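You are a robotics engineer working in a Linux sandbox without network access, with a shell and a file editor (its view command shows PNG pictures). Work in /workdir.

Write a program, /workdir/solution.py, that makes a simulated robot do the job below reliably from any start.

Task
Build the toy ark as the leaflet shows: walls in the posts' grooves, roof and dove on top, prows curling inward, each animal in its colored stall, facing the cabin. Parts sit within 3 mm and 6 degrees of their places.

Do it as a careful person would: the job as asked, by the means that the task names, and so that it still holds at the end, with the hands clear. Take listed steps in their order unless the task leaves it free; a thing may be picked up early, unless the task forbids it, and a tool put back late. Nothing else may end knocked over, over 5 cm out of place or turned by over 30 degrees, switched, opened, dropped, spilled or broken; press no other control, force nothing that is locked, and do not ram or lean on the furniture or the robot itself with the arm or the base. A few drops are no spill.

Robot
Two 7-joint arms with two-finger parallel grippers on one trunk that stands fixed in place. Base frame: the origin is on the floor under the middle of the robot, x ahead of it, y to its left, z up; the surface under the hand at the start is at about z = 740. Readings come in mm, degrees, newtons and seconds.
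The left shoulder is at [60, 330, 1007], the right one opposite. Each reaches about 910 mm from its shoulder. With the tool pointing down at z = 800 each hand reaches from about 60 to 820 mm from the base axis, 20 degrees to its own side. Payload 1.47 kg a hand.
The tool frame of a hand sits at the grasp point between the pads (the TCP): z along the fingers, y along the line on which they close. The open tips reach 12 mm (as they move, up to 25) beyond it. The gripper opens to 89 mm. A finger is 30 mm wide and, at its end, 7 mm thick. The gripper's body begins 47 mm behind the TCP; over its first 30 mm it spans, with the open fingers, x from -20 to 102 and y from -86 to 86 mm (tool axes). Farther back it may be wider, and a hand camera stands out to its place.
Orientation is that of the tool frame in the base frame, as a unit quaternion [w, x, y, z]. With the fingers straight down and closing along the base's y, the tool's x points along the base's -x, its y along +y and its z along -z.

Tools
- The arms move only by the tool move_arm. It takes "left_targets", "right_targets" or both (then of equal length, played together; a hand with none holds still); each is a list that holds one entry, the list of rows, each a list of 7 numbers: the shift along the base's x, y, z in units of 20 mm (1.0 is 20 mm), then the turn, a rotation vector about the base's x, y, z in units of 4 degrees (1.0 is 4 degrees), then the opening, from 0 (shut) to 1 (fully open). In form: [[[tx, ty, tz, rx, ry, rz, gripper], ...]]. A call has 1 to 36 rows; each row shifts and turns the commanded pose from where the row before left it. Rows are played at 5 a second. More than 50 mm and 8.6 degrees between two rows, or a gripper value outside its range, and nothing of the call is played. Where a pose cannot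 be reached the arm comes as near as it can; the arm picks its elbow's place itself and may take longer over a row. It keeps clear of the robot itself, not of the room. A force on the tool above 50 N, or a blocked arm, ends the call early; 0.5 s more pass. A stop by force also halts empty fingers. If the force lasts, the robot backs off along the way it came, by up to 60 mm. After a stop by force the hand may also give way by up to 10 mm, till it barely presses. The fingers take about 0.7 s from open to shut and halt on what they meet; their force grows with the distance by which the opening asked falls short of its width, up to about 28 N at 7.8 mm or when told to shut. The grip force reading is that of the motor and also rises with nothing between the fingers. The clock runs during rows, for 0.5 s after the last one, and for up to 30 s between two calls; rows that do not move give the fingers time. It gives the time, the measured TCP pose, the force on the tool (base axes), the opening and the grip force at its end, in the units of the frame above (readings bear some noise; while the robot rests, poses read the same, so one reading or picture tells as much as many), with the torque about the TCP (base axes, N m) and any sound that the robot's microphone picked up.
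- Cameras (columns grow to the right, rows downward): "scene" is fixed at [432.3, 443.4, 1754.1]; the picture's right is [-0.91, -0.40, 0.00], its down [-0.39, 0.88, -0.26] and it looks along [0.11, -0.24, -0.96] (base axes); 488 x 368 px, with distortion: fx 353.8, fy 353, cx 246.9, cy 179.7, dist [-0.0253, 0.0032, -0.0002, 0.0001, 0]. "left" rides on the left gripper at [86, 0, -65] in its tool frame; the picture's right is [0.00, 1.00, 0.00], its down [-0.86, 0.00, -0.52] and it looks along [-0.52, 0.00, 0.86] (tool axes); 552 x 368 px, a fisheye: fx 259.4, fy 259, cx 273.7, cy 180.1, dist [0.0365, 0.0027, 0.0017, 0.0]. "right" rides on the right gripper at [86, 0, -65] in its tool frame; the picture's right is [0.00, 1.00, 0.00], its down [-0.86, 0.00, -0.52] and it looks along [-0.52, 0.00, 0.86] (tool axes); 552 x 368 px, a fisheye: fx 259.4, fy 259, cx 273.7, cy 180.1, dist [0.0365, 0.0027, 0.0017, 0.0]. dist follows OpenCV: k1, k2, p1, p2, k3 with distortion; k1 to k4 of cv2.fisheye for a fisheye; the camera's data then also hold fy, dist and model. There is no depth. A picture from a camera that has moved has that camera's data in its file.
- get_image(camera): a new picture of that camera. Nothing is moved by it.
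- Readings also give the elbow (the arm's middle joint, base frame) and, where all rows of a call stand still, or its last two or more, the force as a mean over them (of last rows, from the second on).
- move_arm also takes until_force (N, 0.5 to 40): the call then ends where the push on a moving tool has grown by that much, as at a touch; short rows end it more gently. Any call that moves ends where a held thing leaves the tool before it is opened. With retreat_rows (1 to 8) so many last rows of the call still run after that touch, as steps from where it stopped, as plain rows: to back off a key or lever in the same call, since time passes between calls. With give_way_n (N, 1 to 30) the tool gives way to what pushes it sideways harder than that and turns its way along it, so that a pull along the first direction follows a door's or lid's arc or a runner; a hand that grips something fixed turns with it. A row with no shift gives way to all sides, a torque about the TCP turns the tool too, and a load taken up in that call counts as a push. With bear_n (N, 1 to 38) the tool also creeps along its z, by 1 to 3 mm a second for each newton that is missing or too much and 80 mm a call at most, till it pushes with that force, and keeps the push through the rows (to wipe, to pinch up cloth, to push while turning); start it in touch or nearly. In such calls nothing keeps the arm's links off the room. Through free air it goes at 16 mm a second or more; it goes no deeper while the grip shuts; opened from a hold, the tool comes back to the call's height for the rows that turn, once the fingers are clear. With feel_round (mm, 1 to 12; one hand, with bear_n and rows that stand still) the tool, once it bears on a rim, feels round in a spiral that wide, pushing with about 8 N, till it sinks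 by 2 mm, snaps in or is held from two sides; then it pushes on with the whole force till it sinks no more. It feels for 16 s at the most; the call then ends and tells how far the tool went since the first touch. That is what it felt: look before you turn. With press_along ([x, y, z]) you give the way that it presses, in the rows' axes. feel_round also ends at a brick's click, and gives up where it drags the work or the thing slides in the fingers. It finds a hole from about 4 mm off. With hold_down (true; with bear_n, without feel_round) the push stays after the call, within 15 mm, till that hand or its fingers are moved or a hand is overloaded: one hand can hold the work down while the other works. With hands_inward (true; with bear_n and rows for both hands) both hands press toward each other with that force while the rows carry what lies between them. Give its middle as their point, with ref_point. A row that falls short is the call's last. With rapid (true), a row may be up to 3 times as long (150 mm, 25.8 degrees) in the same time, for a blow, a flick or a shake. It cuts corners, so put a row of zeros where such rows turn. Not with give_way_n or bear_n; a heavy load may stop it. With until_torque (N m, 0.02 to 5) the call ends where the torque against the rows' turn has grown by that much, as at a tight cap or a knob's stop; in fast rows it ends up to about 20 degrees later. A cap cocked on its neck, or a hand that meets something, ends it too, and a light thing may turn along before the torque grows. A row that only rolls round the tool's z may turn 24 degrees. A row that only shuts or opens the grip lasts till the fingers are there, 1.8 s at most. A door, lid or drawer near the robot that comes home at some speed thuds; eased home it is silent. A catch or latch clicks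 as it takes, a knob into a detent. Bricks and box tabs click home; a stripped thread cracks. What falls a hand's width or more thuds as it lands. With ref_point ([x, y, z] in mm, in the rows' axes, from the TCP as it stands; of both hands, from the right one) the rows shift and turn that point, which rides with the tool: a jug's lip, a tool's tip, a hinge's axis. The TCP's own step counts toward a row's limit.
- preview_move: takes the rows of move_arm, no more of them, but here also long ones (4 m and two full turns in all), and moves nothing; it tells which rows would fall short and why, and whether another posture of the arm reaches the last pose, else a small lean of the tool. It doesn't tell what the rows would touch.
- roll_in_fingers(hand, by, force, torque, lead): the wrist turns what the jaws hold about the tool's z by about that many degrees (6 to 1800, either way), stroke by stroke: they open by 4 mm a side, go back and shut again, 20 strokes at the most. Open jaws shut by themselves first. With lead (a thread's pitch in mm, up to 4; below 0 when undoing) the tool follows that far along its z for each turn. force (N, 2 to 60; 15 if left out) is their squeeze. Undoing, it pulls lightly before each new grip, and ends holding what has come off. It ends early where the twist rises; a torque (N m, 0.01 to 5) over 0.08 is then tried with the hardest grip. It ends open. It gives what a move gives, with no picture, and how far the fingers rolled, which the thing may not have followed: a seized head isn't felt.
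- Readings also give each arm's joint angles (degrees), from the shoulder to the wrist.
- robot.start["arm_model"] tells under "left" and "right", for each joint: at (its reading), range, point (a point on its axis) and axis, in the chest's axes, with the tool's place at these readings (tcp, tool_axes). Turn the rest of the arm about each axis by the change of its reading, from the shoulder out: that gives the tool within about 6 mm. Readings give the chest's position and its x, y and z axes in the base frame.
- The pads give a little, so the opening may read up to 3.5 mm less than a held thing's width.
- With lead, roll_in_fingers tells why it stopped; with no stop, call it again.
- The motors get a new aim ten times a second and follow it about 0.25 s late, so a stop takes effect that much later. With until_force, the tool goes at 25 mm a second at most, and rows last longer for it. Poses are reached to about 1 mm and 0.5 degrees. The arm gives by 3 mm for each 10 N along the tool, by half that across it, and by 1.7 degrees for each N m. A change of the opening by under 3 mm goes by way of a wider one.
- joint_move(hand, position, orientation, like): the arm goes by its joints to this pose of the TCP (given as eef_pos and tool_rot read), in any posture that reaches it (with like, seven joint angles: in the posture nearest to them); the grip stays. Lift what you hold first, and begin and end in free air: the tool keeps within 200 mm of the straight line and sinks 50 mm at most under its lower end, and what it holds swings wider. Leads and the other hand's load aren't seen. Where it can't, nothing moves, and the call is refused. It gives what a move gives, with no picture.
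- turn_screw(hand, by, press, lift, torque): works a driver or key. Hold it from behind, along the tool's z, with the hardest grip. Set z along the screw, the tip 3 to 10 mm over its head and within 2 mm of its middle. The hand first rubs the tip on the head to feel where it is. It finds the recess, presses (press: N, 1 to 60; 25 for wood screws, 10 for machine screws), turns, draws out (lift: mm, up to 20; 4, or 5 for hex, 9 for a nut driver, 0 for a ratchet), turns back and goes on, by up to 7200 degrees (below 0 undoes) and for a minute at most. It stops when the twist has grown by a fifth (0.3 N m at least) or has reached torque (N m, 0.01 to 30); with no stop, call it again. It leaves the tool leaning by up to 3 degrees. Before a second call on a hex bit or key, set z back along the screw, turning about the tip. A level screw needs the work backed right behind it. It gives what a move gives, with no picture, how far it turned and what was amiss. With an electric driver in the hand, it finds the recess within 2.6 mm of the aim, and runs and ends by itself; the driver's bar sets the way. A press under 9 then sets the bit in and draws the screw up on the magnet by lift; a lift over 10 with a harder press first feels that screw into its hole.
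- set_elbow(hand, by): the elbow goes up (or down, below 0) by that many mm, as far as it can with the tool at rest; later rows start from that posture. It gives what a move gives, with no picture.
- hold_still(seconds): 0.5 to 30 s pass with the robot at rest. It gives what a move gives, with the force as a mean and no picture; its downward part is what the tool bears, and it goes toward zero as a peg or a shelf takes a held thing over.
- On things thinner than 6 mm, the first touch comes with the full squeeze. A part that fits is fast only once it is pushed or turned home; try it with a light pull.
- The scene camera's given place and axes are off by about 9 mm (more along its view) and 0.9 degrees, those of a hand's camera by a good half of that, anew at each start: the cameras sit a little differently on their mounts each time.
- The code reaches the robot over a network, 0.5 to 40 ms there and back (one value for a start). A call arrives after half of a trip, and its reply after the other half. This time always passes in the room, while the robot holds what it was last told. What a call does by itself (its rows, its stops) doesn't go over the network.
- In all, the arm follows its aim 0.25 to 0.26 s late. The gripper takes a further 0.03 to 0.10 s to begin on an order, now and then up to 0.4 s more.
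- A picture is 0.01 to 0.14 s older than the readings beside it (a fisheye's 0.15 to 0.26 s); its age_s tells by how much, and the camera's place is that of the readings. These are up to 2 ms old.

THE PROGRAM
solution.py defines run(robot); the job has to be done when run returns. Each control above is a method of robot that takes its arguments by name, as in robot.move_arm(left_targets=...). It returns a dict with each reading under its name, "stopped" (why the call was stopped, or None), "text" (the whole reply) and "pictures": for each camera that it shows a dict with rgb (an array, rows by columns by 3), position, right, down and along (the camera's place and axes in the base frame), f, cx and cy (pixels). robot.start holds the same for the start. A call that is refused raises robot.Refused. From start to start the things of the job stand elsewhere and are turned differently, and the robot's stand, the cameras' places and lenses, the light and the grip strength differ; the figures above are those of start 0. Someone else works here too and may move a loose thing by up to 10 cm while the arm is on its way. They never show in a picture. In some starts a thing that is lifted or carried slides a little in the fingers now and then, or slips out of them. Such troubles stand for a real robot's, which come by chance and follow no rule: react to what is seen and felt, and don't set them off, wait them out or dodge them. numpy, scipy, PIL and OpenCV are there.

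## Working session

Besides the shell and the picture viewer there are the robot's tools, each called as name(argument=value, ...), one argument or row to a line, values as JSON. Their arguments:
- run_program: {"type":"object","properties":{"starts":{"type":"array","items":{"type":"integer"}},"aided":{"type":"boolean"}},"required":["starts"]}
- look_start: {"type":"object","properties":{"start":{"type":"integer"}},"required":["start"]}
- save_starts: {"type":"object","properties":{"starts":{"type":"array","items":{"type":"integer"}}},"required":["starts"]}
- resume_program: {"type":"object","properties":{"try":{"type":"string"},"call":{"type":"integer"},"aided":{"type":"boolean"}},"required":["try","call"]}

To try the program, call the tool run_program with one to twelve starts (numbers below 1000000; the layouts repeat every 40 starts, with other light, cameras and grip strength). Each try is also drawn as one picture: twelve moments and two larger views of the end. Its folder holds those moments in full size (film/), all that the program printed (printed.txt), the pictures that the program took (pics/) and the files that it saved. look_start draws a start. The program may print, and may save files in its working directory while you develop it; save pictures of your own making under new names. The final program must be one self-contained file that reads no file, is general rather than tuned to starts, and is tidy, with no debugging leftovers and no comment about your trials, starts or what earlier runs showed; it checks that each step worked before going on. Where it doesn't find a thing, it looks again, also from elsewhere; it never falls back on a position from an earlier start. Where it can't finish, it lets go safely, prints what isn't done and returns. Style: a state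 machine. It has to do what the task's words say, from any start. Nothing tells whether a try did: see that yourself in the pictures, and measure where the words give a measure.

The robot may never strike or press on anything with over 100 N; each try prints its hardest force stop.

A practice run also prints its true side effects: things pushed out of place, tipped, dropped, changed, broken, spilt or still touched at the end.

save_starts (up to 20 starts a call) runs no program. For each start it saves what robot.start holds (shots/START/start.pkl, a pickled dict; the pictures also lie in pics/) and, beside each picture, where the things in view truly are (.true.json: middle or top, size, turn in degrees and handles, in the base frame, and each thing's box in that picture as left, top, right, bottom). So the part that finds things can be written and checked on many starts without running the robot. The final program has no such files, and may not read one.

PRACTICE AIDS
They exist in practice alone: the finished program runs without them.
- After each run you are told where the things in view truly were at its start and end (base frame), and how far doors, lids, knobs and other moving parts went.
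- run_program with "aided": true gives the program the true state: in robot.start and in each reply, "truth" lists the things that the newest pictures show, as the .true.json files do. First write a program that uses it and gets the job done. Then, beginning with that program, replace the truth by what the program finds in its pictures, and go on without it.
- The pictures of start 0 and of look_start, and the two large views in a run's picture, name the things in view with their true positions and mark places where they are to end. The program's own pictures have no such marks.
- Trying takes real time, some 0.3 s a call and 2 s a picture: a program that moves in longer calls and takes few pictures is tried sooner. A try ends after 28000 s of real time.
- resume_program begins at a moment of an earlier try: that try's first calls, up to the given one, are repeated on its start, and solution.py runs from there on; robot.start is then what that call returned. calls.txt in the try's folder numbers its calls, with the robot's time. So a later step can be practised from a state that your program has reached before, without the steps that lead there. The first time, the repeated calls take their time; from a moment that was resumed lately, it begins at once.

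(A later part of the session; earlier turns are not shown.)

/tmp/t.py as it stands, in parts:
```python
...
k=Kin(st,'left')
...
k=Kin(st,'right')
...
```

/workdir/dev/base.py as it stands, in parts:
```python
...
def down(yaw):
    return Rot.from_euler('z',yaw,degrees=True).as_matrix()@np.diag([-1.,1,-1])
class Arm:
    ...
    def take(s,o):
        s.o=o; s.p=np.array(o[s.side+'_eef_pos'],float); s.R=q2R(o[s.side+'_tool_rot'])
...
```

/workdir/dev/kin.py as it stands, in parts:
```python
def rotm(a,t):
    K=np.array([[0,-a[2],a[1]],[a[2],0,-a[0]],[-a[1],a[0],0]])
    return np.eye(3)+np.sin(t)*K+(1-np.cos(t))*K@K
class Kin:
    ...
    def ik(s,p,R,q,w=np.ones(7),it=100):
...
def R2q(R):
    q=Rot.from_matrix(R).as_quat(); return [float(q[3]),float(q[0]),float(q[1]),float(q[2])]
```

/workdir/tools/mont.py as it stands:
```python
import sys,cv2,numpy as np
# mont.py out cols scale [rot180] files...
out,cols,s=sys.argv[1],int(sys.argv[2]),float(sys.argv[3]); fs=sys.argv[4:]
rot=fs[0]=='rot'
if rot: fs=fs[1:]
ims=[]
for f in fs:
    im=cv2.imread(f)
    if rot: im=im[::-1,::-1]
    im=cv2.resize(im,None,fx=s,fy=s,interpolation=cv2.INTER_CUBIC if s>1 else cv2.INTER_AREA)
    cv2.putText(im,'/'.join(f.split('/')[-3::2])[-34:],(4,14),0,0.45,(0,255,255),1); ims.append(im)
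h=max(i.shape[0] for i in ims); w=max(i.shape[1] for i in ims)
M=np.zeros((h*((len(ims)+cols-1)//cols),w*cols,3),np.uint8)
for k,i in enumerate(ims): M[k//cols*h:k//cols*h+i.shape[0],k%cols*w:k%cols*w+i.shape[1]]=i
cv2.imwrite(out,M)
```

```bash
cd /workdir && python3 - <<'E'
import cv2,numpy as np
for s in range(40):
    o=[]
    for c in ('left','right'):
        im=cv2.imread(f'shots/{s}/pics/000_{c}.png').astype(np.float32); g=im.mean(2)[100:300,60:490]
        a=cv2.GaussianBlur(g,(0,0),0.7);b=cv2.GaussianBlur(g,(0,0),2.5)
        ga=np.hypot(*np.gradient(a));gb=np.hypot(*np.gradient(b))
        fl=im[10:60,180:240]; noise=(fl-cv2.GaussianBlur(fl,(0,0),1.5)).std()
        hsv=cv2.cvtColor(im.astype(np.uint8),cv2.COLOR_BGR2HSV); m=(hsv[...,0]>38)&(hsv[...,0]<90)&(hsv[...,1]>20)&(hsv[...,2]>90)
        o.append('%s sharp %.2f noise %.1f table %s'%(c,np.percentile(ga,99)/np.percentile(gb,99),noise,np.median(im[m],0)[::-1]))
    print(s,' | '.join(o))
E
python3 tools/mont.py view/a.png 4 0.9 shots/{1,2,3,4,5,6,7,8,9,10,11,12,13,14,15,16}/pics/000_scene.png
```

```text
0 left sharp 2.11 noise 2.8 table [151. 166. 144.] | right sharp 2.45 noise 0.7 table [162. 178. 154.]
1 left sharp 2.08 noise 3.8 table [217. 234. 201.] | right sharp 2.46 noise 1.0 table [157. 170. 148.]
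2 left sharp 2.36 noise 5.1 table [178. 195. 168.] | right sharp 2.67 noise 1.0 table [160. 170. 144.]
3 left sharp 2.18 noise 2.7 table [169. 182. 161.] | right sharp 2.47 noise 1.1 table [178. 191. 164.]
4 left sharp 2.35 noise 0.9 table [166. 181. 161.] | right sharp 2.15 noise 0.7 table [162. 174. 149.]
5 left sharp 2.57 noise 4.1 table [165. 176. 154.] | right sharp 2.71 noise 1.1 table [171. 184. 159.]
6 left sharp 2.62 noise 5.6 table [143. 160. 143.] | right sharp 1.92 noise 2.7 table [156. 169. 147.]
7 left sharp 2.49 noise 3.4 table [182. 191. 162.] | right sharp 2.63 noise 1.1 table [175. 185. 159.]
8 left sharp 2.26 noise 0.9 table [154. 172. 150.] | right sharp 2.33 noise 0.7 table [165. 182. 157.]
9 left sharp 2.28 noise 3.5 table [176. 190. 166.] | right sharp 2.58 noise 0.8 table [114. 164. 139.]
10 left sharp 2.35 noise 3.2 table [167. 179. 155.] | right sharp 2.35 noise 1.0 table [164. 179. 156.]
11 left sharp 2.32 noise 2.8 table [163. 175. 151.] | right sharp 2.47 noise 1.1 table [163. 179. 153.]
12 left sharp 2.20 noise 1.9 table [164. 174. 150.] | right sharp 2.69 noise 3.7 table [171. 187. 163.]
13 left sharp 2.22 noise 3.8 table [150. 164. 139.] | right sharp 2.44 noise 1.9 table [156. 169. 143.]
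14 left sharp 2.29 noise 0.9 table [186. 203. 181.] | right sharp 2.43 noise 1.0 table [168. 186. 167.]
15 left sharp 2.09 noise 3.3 table [157. 166. 143.] | right sharp 2.88 noise 0.8 table [178. 188. 161.]
16 left sharp 2.30 noise 2.5 table [162. 175. 150.] | right sharp 2.81 noise 0.8 table [161. 174. 151.]
17 left sharp 2.35 noise 0.8 table [157. 174. 155.] | right sharp 2.68 noise 0.8 table [175. 193. 172.]
18 left sharp 2.34 noise 3.3 table [163. 175. 151.] | right sharp 2.80 noise 0.8 table [181. 196. 169.]
19 left sharp 2.16 noise 2.7 table [163. 178. 157.] | right sharp 2.45 noise 0.8 table [165. 185. 165.]
20 left sharp 2.09 noise 2.6 table [160. 172. 149.] | right sharp 2.37 noise 0.7 table [113. 164. 137.]
21 left sharp 2.27 noise 2.6 table [148. 159. 135.] | right sharp 2.19 noise 0.7 table [152. 162. 137.]
22 left sharp 2.23 noise 2.6 table [159. 167. 143.] | right sharp 2.39 noise 0.8 table [169. 177. 150.]
23 left sharp 2.16 noise 3.1 table [178. 193. 168.] | right sharp 2.76 noise 1.1 table [152. 173. 154.]
24 left sharp 1.94 noise 2.0 table [136. 145. 119.] | right sharp 2.21 noise 0.7 table [159. 171. 148.]
25 left sharp 2.37 noise 2.6 table [154. 163. 140.] | right sharp 2.82 noise 1.2 table [169. 178. 153.]
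26 left sharp 2.57 noise 6.1 table [171. 182. 155.] | right sharp 2.75 noise 0.7 table [166. 184. 162.]
27 left sharp 2.06 noise 0.8 table [157. 173. 151.] | right sharp 2.34 noise 0.7 table [160. 173. 148.]
28 left sharp 2.21 noise 6.5 table [184. 198. 174.] | right sharp 2.72 noise 0.7 table [165. 177. 153.]
29 left sharp 1.90 noise 2.7 table [150. 162. 141.] | right sharp 1.99 noise 0.7 table [145. 157. 135.]
30 left sharp 2.35 noise 2.4 table [117. 125. 102.] | right sharp 2.05 noise 0.9 table [155. 167. 142.]
31 left sharp 2.38 noise 1.0 table [174. 186. 158.] | right sharp 2.76 noise 0.8 table [165. 178. 153.]
32 left sharp 2.29 noise 0.9 table [170. 180. 154.] | right sharp 2.33 noise 0.7 table [170. 179. 152.]
33 left sharp 1.99 noise 2.5 table [168. 177. 149.] | right sharp 2.50 noise 1.0 table [163. 173. 147.]
34 left sharp 2.38 noise 4.7 table [169. 179. 154.] | right sharp 2.49 noise 0.8 table [184. 203. 177.]
35 left sharp 2.53 noise 1.0 table [166. 182. 157.] | right sharp 2.47 noise 1.0 table [163. 176. 149.]
36 left sharp 2.54 noise 4.2 table [186. 197. 168.] | right sharp 2.34 noise 0.7 table [168. 180. 153.]
37 left sharp 2.44 noise 3.0 table [174. 184. 159.] | right sharp 2.14 noise 1.0 table [162. 177. 152.]
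38 left sharp 2.22 noise 2.6 table [142. 154. 134.] | right sharp 2.33 noise 3.9 table [168. 180. 149.]
39 left sharp 1.88 noise 1.7 table [162. 178. 152.] | right sharp 2.44 noise 1.0 table [156. 171. 148.]
```

View /workdir/view/a.png

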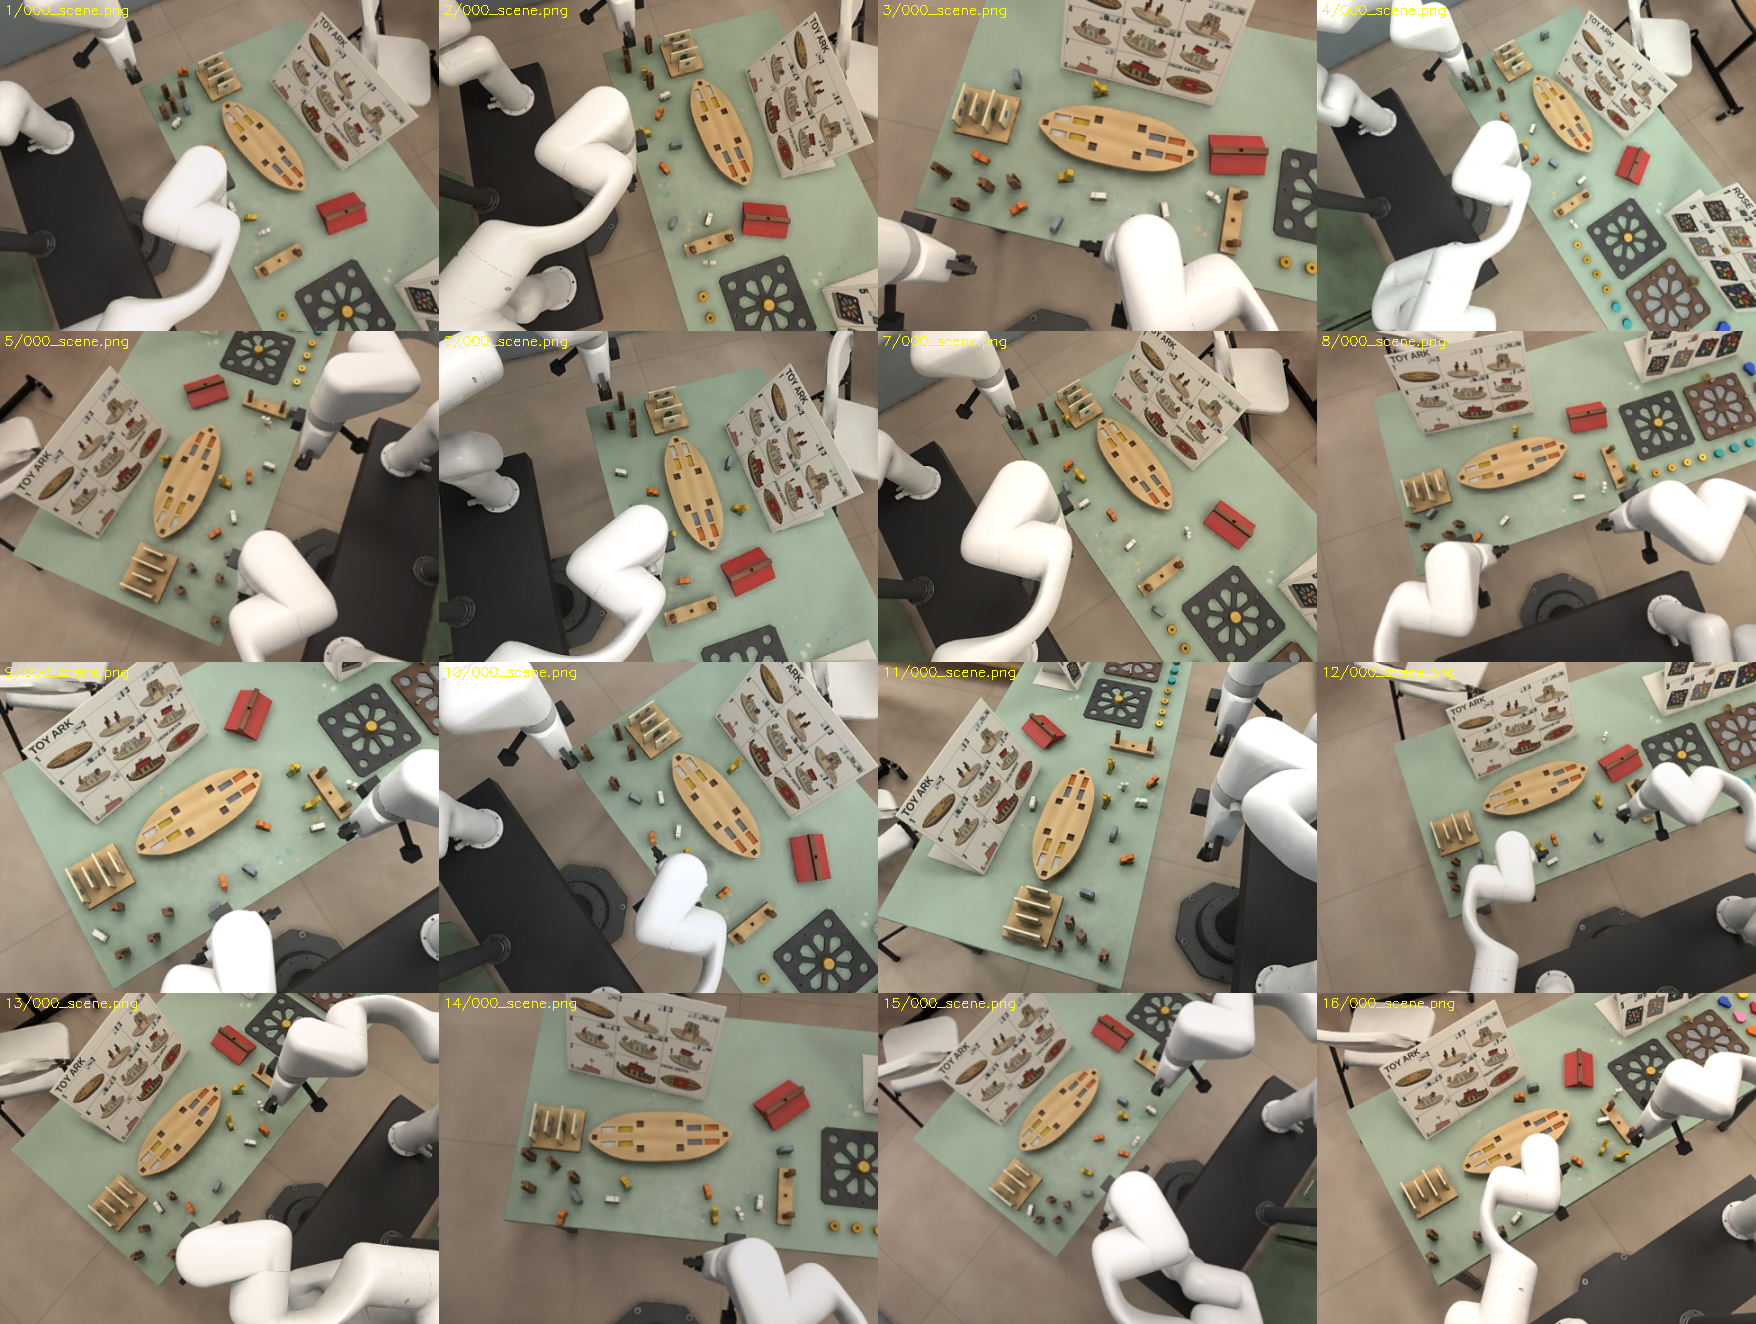

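```bash
cd /workdir && cat > tools/topdown.py <<'E'
import pickle,numpy as np,cv2,sys
ims=[]
for s in map(int,sys.argv[2:]):
    p=pickle.load(open(f'/workdir/shots/{s}/start.pkl','rb'))['pictures']['scene']
    X,Y=np.meshgrid(np.arange(1020,380,-1.8),np.arange(640,-620,-1.8),indexing='ij')
    P=np.stack([X,Y,np.full_like(X,760)],-1)-p['position']
    x=P@p['right']/(P@p['along']);y=P@p['down']/(P@p['along']);r=x*x+y*y;k=1+p['dist'][0]*r+p['dist'][1]*r*r
    im=cv2.remap(p['rgb'][...,::-1].copy(),(x*k*p['f']+p['cx']).astype('f4'),(y*k*p['fy']+p['cy']).astype('f4'),cv2.INTER_CUBIC)
    cv2.putText(im,str(s),(4,24),0,0.9,(0,255,255),2); ims.append(im)
while len(ims)%3: ims.append(ims[0]*0)
cv2.imwrite(sys.argv[1],np.vstack([np.hstack(ims[i:i+3]) for i in range(0,len(ims),3)]))
E
python3 tools/topdown.py view/a.png 17 18 19 20 21 22 23 24 25 26 27 28; python3 tools/topdown.py view/b.png 29 30 31 32 33 34 35 36 37 39 3 11
```

```text
(no output)
```

View /workdir/view/a.png

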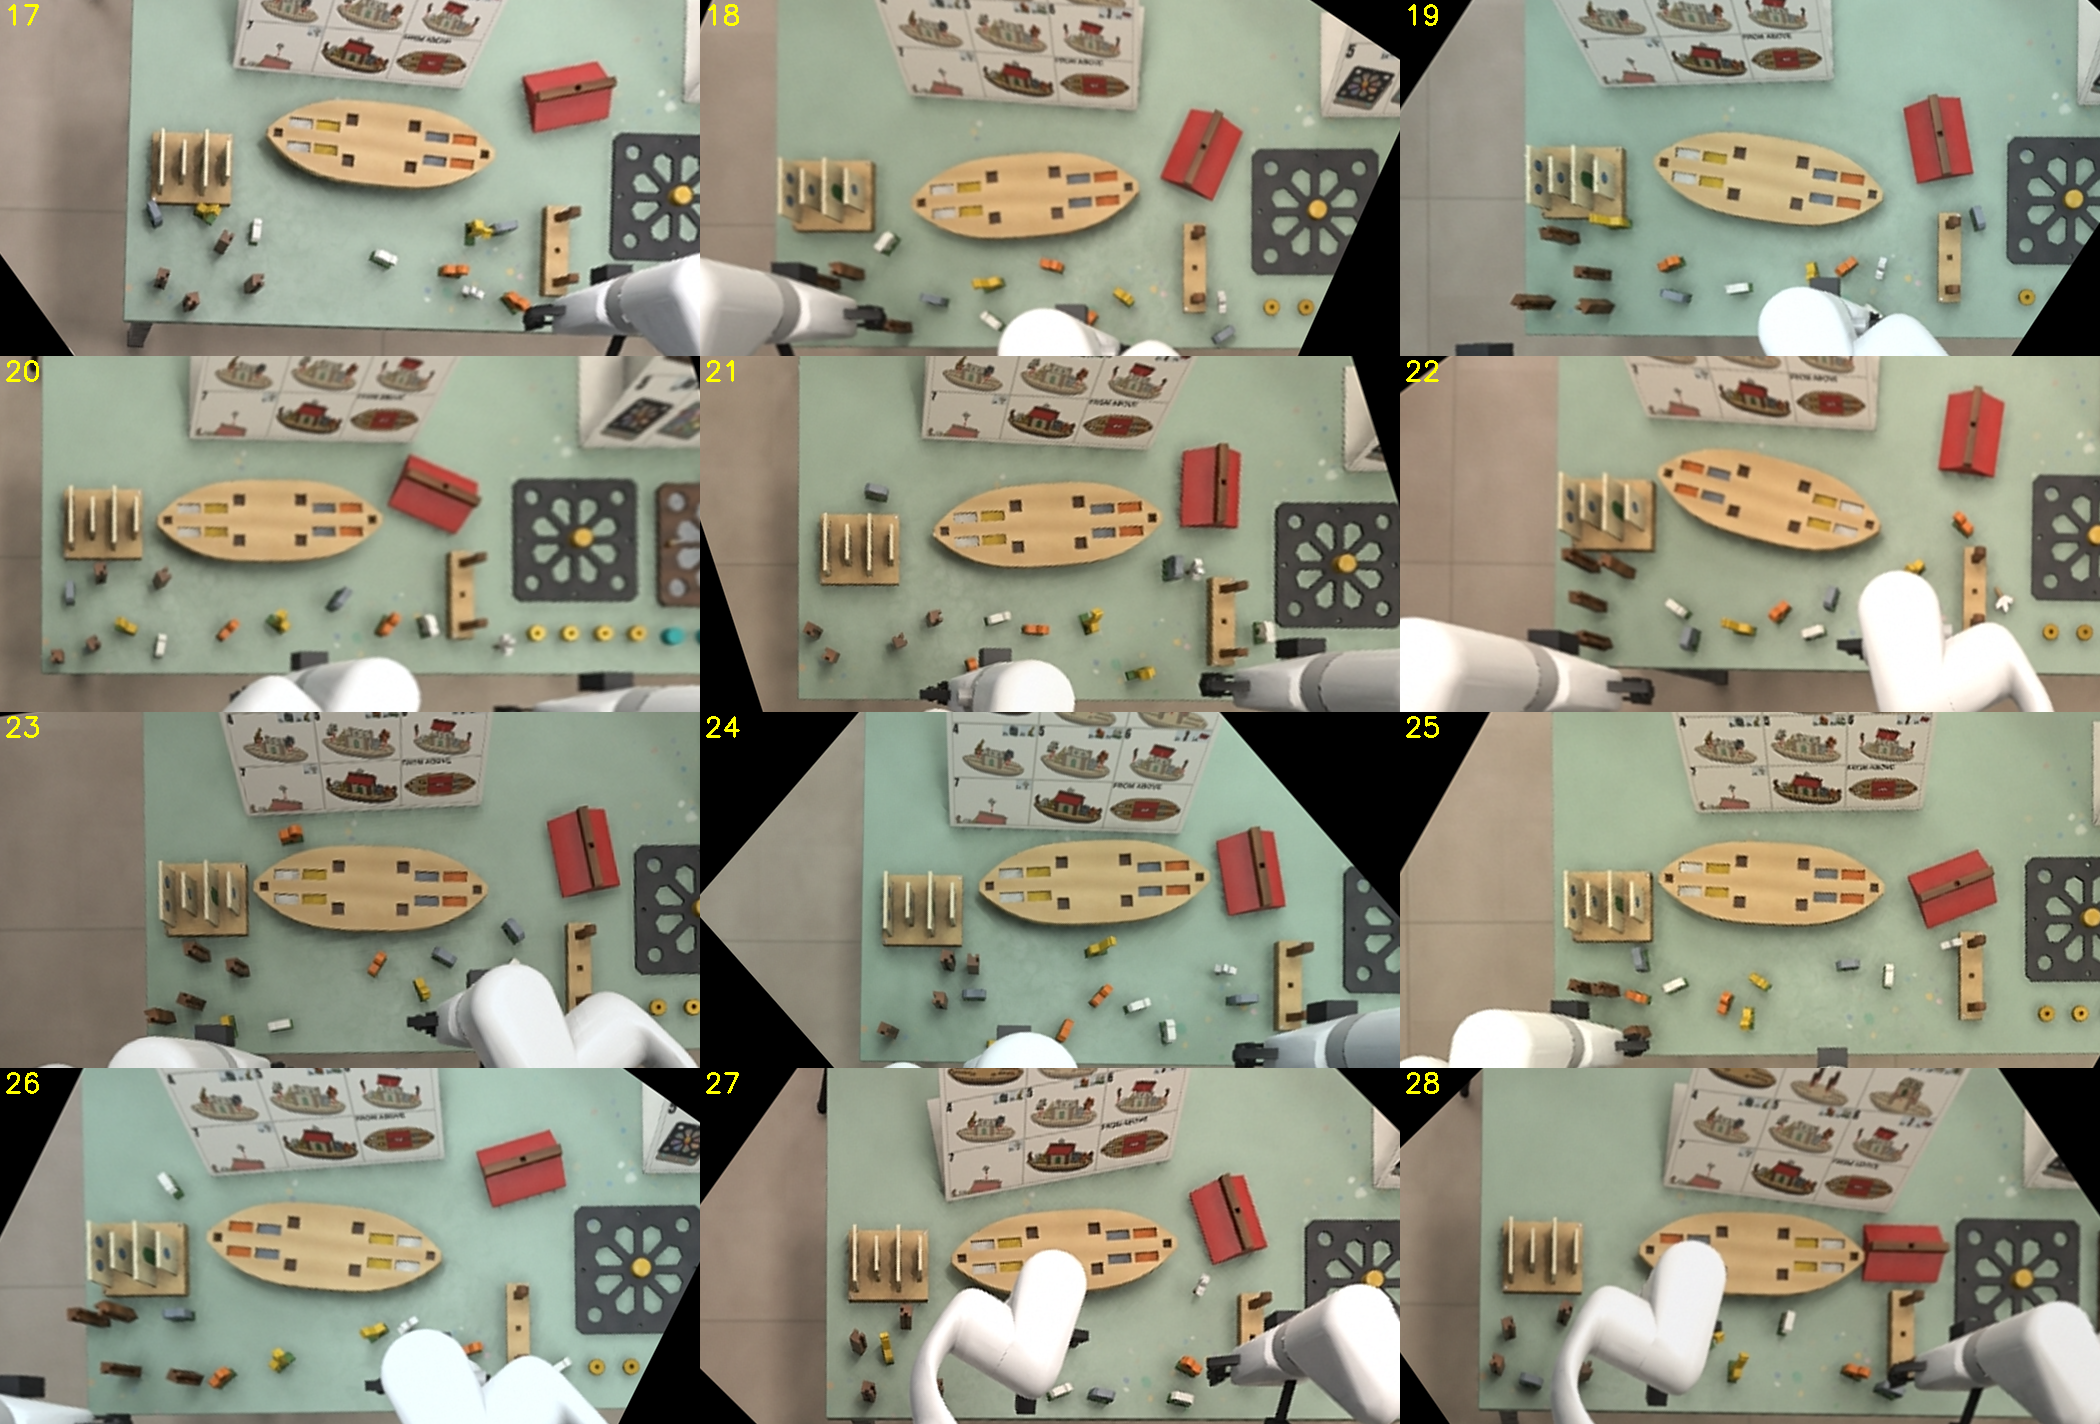

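View /workdir/view/b.png

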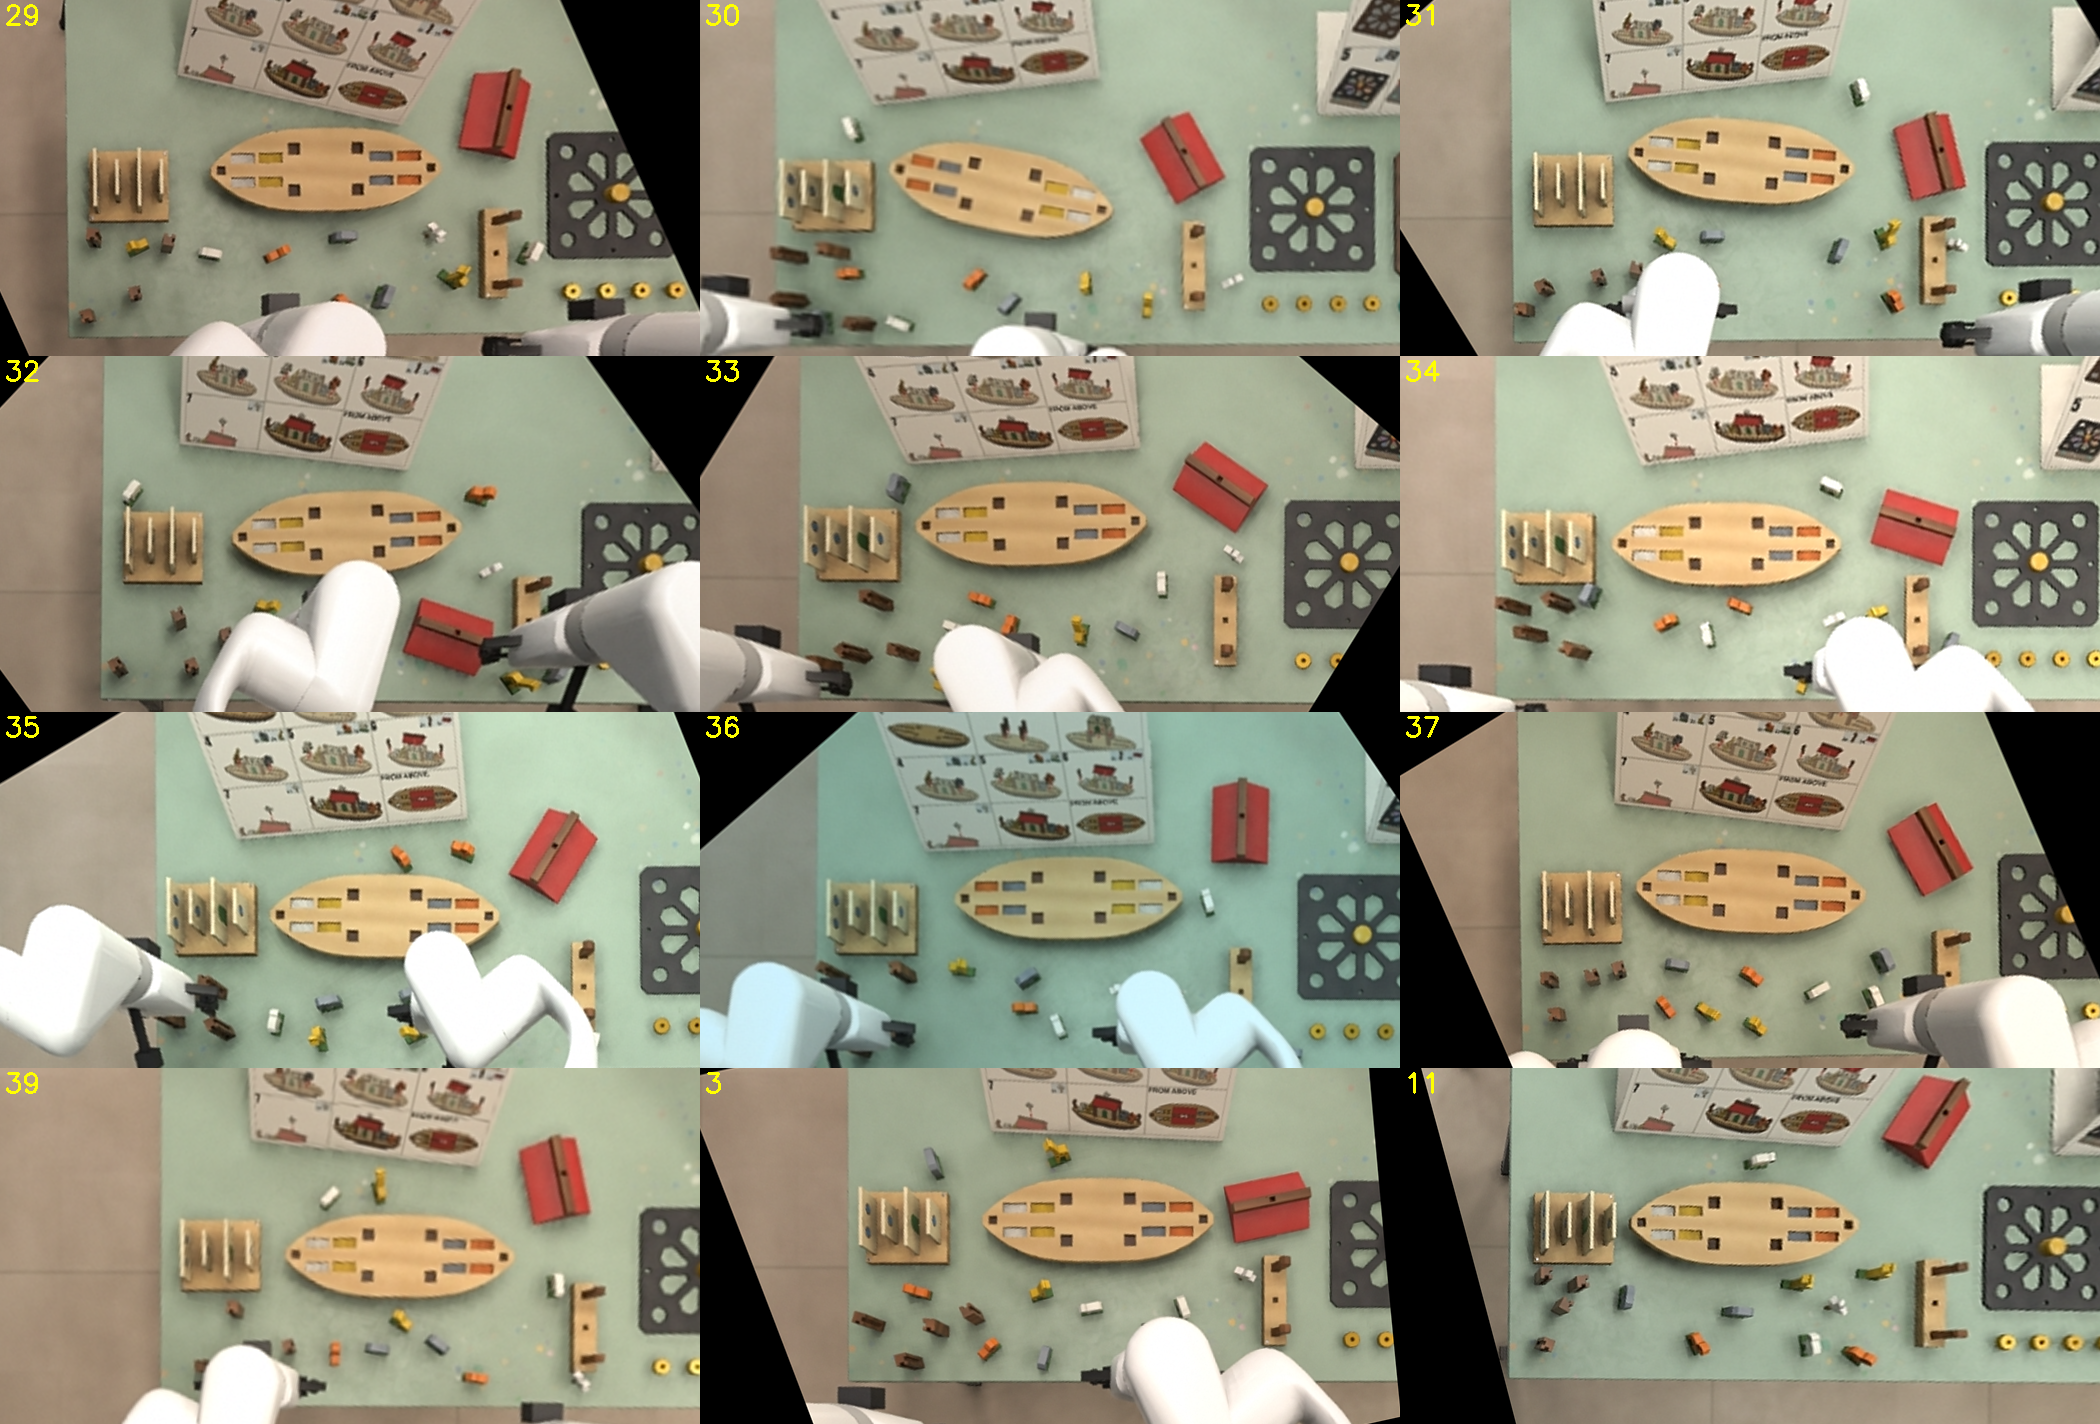

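```bash
cd /workdir && cat >> dev/kin.py <<'E'
def tilted(yaw,az,tilt):
    a=np.radians(az); ax=np.array([np.sin(a),-np.cos(a),0])
    return rotm(ax,np.radians(tilt))@down(yaw)
class Arm2(Arm):
    def __init__(s,robot,side):
        super().__init__(robot,side); s.k=Kin(robot.start,side); s.sg=1 if side=='left' else -1; s.log=[]
    def solve(s,p,R):
        best=None
        az=np.degrees(np.arctan2(p[1]-330*s.sg,p[0]-60))
        for q7 in (-120,0,120):
            q,e=s.k.ik(np.array(p,float),R,[-s.sg*az,20,0,90,0,70,q7],w=np.array([1,1,0.2,1,1,1,1]))
            c=e*100+abs(q[6])/100+abs(q[4])/50
            if best is None or c<best[0]: best=(c,q,e)
        return best[1],best[2]
    def jump(s,p,R):
        q,e=s.solve(p,R)
        if e>0.5: print('no ik',p,e); return None
        try: o=s.r.joint_move(hand=s.side,position=list(map(float,p)),orientation=R2q(R),like=list(map(float,q)))
        except s.r.Refused as x: print('refused',x); return None
        s.take(o); s.cp=np.array(p,float); s.cR=R
        print(s.side,'jump',s.cp,'err',s.p-s.cp,o['stopped'],o['clock'],q,o[s.side+'_joint angles'])
        return o
    def snap(s,tag):
        o=s.r.hold_still(seconds=0.5); p0=s.p; s.take(o)
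        pic=s.r.get_image(camera=s.side)['pictures'][s.side]
        print('  snap',tag,'settle',s.p-p0,'cam in tool',s.R.T@(pic['position']-s.p),s.R.T@pic['along'])
        s.log.append(dict(tag=tag,p=s.p,R=s.R,pic=pic,w=o[s.side+'_gripper_width'],q=o[s.side+'_joint angles']))
        pickle.dump(s.log,open(s.side+'.pkl','wb'))
E
cat > dev/e3.py <<'E'
def run(robot):
    T=robot.start['truth']; H=np.array([t for t in T if t['name']=='ark hull'][0]['centre']); 
    A={s:Arm2(robot,s) for s in ('left','right')}
    for a in A.values(): a.jump([420,a.sg*400,1050],down(180))
    for a in A.values():
        sg=a.sg
        for dx,dy,z,yaw,az,t in [(-20,sg*60,960,90,0,0),(-20,sg*60,900,90,0,0),(-20,sg*60,960,-90,0,0),(-20,sg*140,880,-90,0,0),(-20,sg*140,880,90,0,0),(-40,sg*60,950,180,0,0),(-60,sg*60,890,180,0,20),(-20,sg*60,950,sg*40,0,0),(0,sg*60,900,-sg*50,0,10),(-50,-sg*10,900,sg*90,-sg*90,20),(-50,0,900,-sg*90,-sg*90,25)]:
            if a.jump([H[0]+dx,H[1]+dy,z],tilted(yaw,az,t)): a.snap('hull')
        a.jump([420,a.sg*400,1050],down(180))
E
cat dev/base.py dev/kin.py dev/e3.py > solution.py
```

```text
(no output)
```

run_program(
  starts=[35,26],
  aided=true,
)

```text
start 35: the program ran to its end; ended at 112 s after 70 calls; force stops 0; side effects: none; picture: runs/006_start35/film.png
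truly, at the start (base frame, mm): ark hull middle [664.0, -46.0, 767.0], turned -91.0 degrees; grooved post middle [492.0, 336.0, 783.0], turned -86.0 degrees; grooved post middle [471.0, 246.0, 783.0], turned 26.0 degrees; grooved post middle [544.0, 303.0, 783.0], turned -12.0 degrees; grooved post middle [544.0, 259.0, 783.0], turned 81.0 degrees; door wall middle [675.0, 246.0, 782.0], turned 0.0 degrees; window wall middle [675.0, 322.0, 782.0], turned 0.0 degrees; end wall middle [675.0, 284.0, 782.0], turned 0.0 degrees; end wall middle [675.0, 208.0, 782.0], turned 0.0 degrees; ark roof middle [783.0, -343.0, 765.0], turned -32.0 degrees; curled prow middle [487.0, -399.0, 781.0], turned -90.0 degrees; curled prow middle [603.0, -399.0, 781.0], turned -90.0 degrees; wooden dove middle [507.0, -283.0, 765.0], turned 74.0 degrees; wooden sheep middle [488.0, 157.0, 759.0], turned -12.0 degrees; wooden sheep middle [442.0, -411.0, 759.0], turned 166.0 degrees; wooden giraffe middle [457.0, 77.0, 780.0], turned -171.0 degrees
truly, at the end (base frame, mm): ark hull middle [664.0, -46.0, 767.0], turned -91.0 degrees; grooved post middle [492.0, 336.0, 783.0], turned -86.0 degrees; grooved post middle [471.0, 246.0, 783.0], turned 26.0 degrees; grooved post middle [544.0, 303.0, 783.0], turned -12.0 degrees; grooved post middle [544.0, 259.0, 783.0], turned 81.0 degrees; door wall middle [675.0, 246.0, 782.0], turned 0.0 degrees; window wall middle [675.0, 322.0, 782.0], turned 0.0 degrees; end wall middle [675.0, 284.0, 782.0], turned 0.0 degrees; end wall middle [675.0, 208.0, 782.0], turned 0.0 degrees; ark roof middle [783.0, -343.0, 765.0], turned -32.0 degrees; curled prow middle [487.0, -399.0, 781.0], turned -90.0 degrees; curled prow middle [603.0, -399.0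, 781.0], turned -90.0 degrees; wooden dove middle [507.0, -283.0, 765.0], turned 74.0 degrees; wooden sheep middle [488.0, 157.0, 759.0], turned -12.0 degrees; wooden sheep middle [442.0, -411.0, 759.0], turned 166.0 degrees; wooden giraffe middle [457.0, 77.0, 780.0], turned -171.0 degrees
5.01 110.56] [21.9, 33.6, -1.3, 81.4, 0.8, 64.9, 110.5]
  snap hull settle [-0.3 -0.2 -0.5] cam in tool [ 86.71   0.23 -65.52] [-0.52 -0.    0.86]
right jump [ 644. -106.  960.] err [0.  0.1 0. ] None 70.5 [ 20.48  31.79   0.7   74.44  -0.39  73.77 -68.81] [19.3, 31.6, 2.4, 74.8, -1.2, 73.4, -68.2]
  snap hull settle [-0.1  0.1 -0.1] cam in tool [ 85.98  -0.45 -65.24] [-0.52 -0.    0.86]
right jump [ 644. -186.  880.] err [0.1 0.3 0.3] None 72.7 [ 13.18  29.85   0.82  90.8   -0.48  59.35 -75.86] [12.8, 29.7, 1.3, 91.0, -0.6, 59.1, -75.7]
  snap hull settle [-0.1 -0.4 -0.4] cam in tool [ 85.99  -0.81 -65.38] [-0.52 -0.    0.86]
right jump [ 644. -186.  880.] err [0.3 0.1 0.1] None 78.1 [ 13.73  29.85   0.15  90.79  -0.09  59.35 103.91] [15.2, 29.9, -1.7, 90.8, 1.1, 59.3, 103.2]
  snap hull settle [0. 0. 0.] cam in tool [ 86.51   0.8  -65.54] [-0.52  0.    0.86]
right jump [ 624. -106.  950.] err [-0.2  0.5  0.1] None 81.5 [22.75 27.68 -1.43 82.44  0.71 69.88 21.24] [22.3, 27.5, -0.8, 82.8, 0.4, 69.5, 21.6]
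  snap hull settle [-0.1  0.  -0.1] cam in tool [ 85.93   0.63 -65.53] [-0.52 -0.    0.86]
right jump [ 604. -106.  890.] err [-0.1  0.4  0. ] None 84.0 [ 25.72  16.55  -1.83 115.51 -14.93  30.42  35.79] [25.7, 16.6, -1.7, 115.5, -15.1, 30.4, 35.9]
  snap hull settle [ 0.  -0.1  0. ] cam in tool [ 86.13   0.61 -65.36] [-0.52 -0.    0.86]
right jump [ 644. -106.  950.] err [-0.2  0.4  0.5] None 89.0 [  20.98   31.98   -0.01   75.77    0.     72.24 -119.03] [20.1, 32.0, 1.3, 75.7, -0.7, 72.4, -118.7]
  snap hull settle [ 0.1 -0.1  0.1] cam in tool [ 86.21  -0.56 -65.14] [-0.52 -0.    0.86]
right jump [ 664. -106.  900.] err [-0.5 -0.1  0. ] None 96.2 [ 22.88  30.35  -1.86  89.32  -3.45  51.06 153.3 ] [23.8, 30.3, -2.9, 89.5, -3.0, 51.0, 153.2]
  snap hull settle [0.  0.1 0. ] cam in tool [ 86.88  -0.07 -65.35] [-0.52  0.    0.85]
right jump [614. -36. 900.] err [ 0.3  0.  -0.2] None 102.6 [ 21.58  28.38   1.07  92.98  22.66  52.96 -80.37] [20.1, 28.4, 2.9, 93.2, 22.1, 52.5, -80.1]
  snap hull settle [ 0.1 -0.2  0. ] cam in tool [ 86.09  -0.31 -65.54] [-0.52  0.    0.86]
right jump [614. -46. 900.] err [-0.1 -0.1 -0.7] None 107.8 [19.84 27.09  0.54 95.89 29.92 51.86 92.62] [20.9, 27.2, -0.8, 95.9, 30.9, 52.0, 92.3]
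  snap hull settle [0.  0.  0.3] cam in tool [ 86.69   0.38 -65.53] [-0.52 -0.    0.85]
right jump [ 420. -400. 1050.] err [ 0.1 -0.8  0.4] None 111.6 [-11.04 -21.87   0.02 124.85   0.01  77.01 -11.01] [-11.1, -21.8, 0.1, 124.9, 0.0, 77.0, -10.9]

start 26: the program ran to its end; ended at 112 s after 70 calls; force stops 0; side effects: none; picture: runs/006_start26/film.png
truly, at the start (base frame, mm): ark hull middle [684.0, 38.0, 767.0], turned 84.0 degrees; grooved post middle [578.0, 398.0, 783.0], turned -63.0 degrees; grooved post middle [478.0, 391.0, 783.0], turned -7.0 degrees; grooved post middle [568.0, 444.0, 783.0], turned 5.0 degrees; grooved post middle [464.0, 282.0, 783.0], turned 65.0 degrees; door wall middle [675.0, 346.0, 782.0], turned 0.0 degrees; window wall middle [675.0, 422.0, 782.0], turned 0.0 degrees; end wall middle [675.0, 384.0, 782.0], turned 0.0 degrees; end wall middle [675.0, 308.0, 782.0], turned 0.0 degrees; ark roof middle [831.0, -304.0, 765.0], turned -74.0 degrees; curled prow middle [487.0, -299.0, 781.0], turned -90.0 degrees; curled prow middle [603.0, -299.0, 781.0], turned -90.0 degrees; wooden dove middle [551.0, -101.0, 765.0], turned -53.0 degrees; wooden sheep middle [804.0, 315.0, 759.0], turned -145.0 degrees; wooden sheep middle [476.0, -367.0, 759.0], turned -57.0 degrees; wooden giraffe middle [540.0, -43.0, 780.0], turned 123.0 degrees
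truly, at the end (base frame, mm): ark hull middle [684.0, 38.0, 767.0], turned 84.0 degrees; grooved post middle [578.0, 398.0, 783.0], turned -63.0 degrees; grooved post middle [478.0, 391.0, 783.0], turned -7.0 degrees; grooved post middle [568.0, 444.0, 783.0], turned 5.0 degrees; grooved post middle [464.0, 282.0, 783.0], turned 65.0 degrees; door wall middle [675.0, 346.0, 782.0], turned 0.0 degrees; window wall middle [675.0, 422.0, 782.0], turned 0.0 degrees; end wall middle [675.0, 384.0, 782.0], turned 0.0 degrees; end wall middle [675.0, 308.0, 782.0], turned 0.0 degrees; ark roof middle [831.0, -304.0, 765.0], turned -74.0 degrees; curled prow middle [487.0, -299.0, 781.0], turned -90.0 degrees; curled prow middle [603.0, -299.0, 781.0], turned -90.0 degrees; wooden dove middle [551.0, -101.0, 765.0], turned -53.0 degrees; wooden sheep middle [804.0, 315.0, 759.0], turned -145.0 degrees; wooden sheep middle [476.0, -367.0, 759.0], turned -57.0 degrees; wooden giraffe middle [540.0, -43.0, 780.0], turned 123.0 degrees
.07 116.56] [28.3, 47.2, -2.4, 58.9, 1.9, 73.8, 116.1]
  snap hull settle [ 0.1  0.  -0.2] cam in tool [ 85.91   0.85 -65.32] [-0.52 -0.    0.86]
right jump [664. -22. 960.] err [-0.1  0.  -0.1] None 70.4 [ 27.3   48.29  -0.61  47.28   0.45  84.43 -63.15] [27.4, 48.2, -0.9, 47.4, 0.9, 84.4, -63.2]
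  snap hull settle [-0.1 -0.1 -0.1] cam in tool [ 86.98  -0.44 -65.53] [-0.52 -0.    0.86]
right jump [ 664. -102.  880.] err [-0.5 -0.7  0.5] None 72.8 [ 20.14  39.33   0.78  75.53  -0.55  65.14 -69.02] [19.3, 39.2, 1.8, 75.7, -1.0, 65.1, -68.6]
  snap hull settle [ 0.   0.4 -0.2] cam in tool [ 86.98  -0.24 -65.23] [-0.52 -0.    0.85]
right jump [ 664. -102.  880.] err [0.1 0.1 0. ] None 78.2 [ 21.57  39.36  -1.28  75.5    0.89  65.15 110.2 ] [23.0, 39.3, -3.4, 75.6, 2.4, 65.0, 109.2]
  snap hull settle [0.  0.1 0.1] cam in tool [ 85.9    0.16 -65.4 ] [-0.52  0.    0.86]
right jump [644. -22. 950.] err [0.  0.2 0.1] None 81.6 [27.97 41.42 -0.28 60.57  0.19 78.01 27.72] [27.4, 41.2, 0.7, 60.9, -0.5, 77.7, 28.1]
  snap hull settle [ 0.  -0.1  0. ] cam in tool [ 85.73  -0.6  -65.23] [-0.52 -0.    0.86]
right jump [624. -22. 890.] err [-0.3  0.4  0.1] None 84.2 [ 31.57  26.48  -0.73 100.33 -16.45  37.01  42.73] [32.0, 26.5, -1.2, 100.2, -16.1, 37.3, 42.4]
  snap hull settle [ 0.4 -0.3 -0.3] cam in tool [ 86.29  -0.43 -65.75] [-0.52 -0.    0.86]
right jump [664. -22. 950.] err [0.2 0.3 0.6] None 89.0 [  27.05   47.81   -0.07   49.74    0.05   82.45 -113.  ] [26.2, 47.9, 1.8, 49.5, -1.4, 82.6, -112.3]
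  snap hull settle [-0.2  0.  -0.5] cam in tool [ 86.91  -0.11 -65.52] [-0.52 -0.    0.86]
right jump [684. -22. 900.] err [0.2 0.  0.3] None 96.2 [ 27.95  42.36  -0.53  69.67  -4.96  59.18 159.79] [29.2, 42.2, -2.5, 69.9, -3.5, 59.0, 159.3]
  snap hull settle [-0.1  0.2 -0.2] cam in tool [ 86.16   0.64 -65.88] [-0.52 -0.    0.86]
right jump [634.  48. 900.] err [-0.5 -0.1  0.3] None 102.5 [ 26.48  39.69   2.81  75.54  18.93  56.47 -70.88] [25.1, 39.5, 4.9, 76.0, 17.5, 55.9, -70.1]
  snap hull settle [ 0.1 -0.1 -0.5] cam in tool [ 86.93  -0.4  -65.17] [-0.52 -0.    0.86]
right jump [634.  38. 900.] err [ 0.5  0.1 -0.5] None 107.7 [ 26.21  37.35   0.52  80.43  27.52  53.78 101.76] [27.5, 37.5, -1.3, 80.0, 28.5, 54.4, 101.3]
  snap hull settle [-0.3  0.1  0.2] cam in tool [ 85.47   0.41 -65.55] [-0.52 -0.    0.86]
right jump [ 420. -400. 1050.] err [-0.2  0.  -0.7] None 111.9 [-11.02 -21.86   0.03 124.9    0.01  76.96 -11.  ] [-10.4, -21.9, -0.4, 125.0, -0.3, 76.9, -10.7]
```

```bash
cd /workdir && python3 tools/mont.py view/a.png 3 1.2 $(ls runs/006_start35/pics/*_left.png | tail -n 11)  runs/006_start35/pics/000_scene.png
```

```text
(no output)
```

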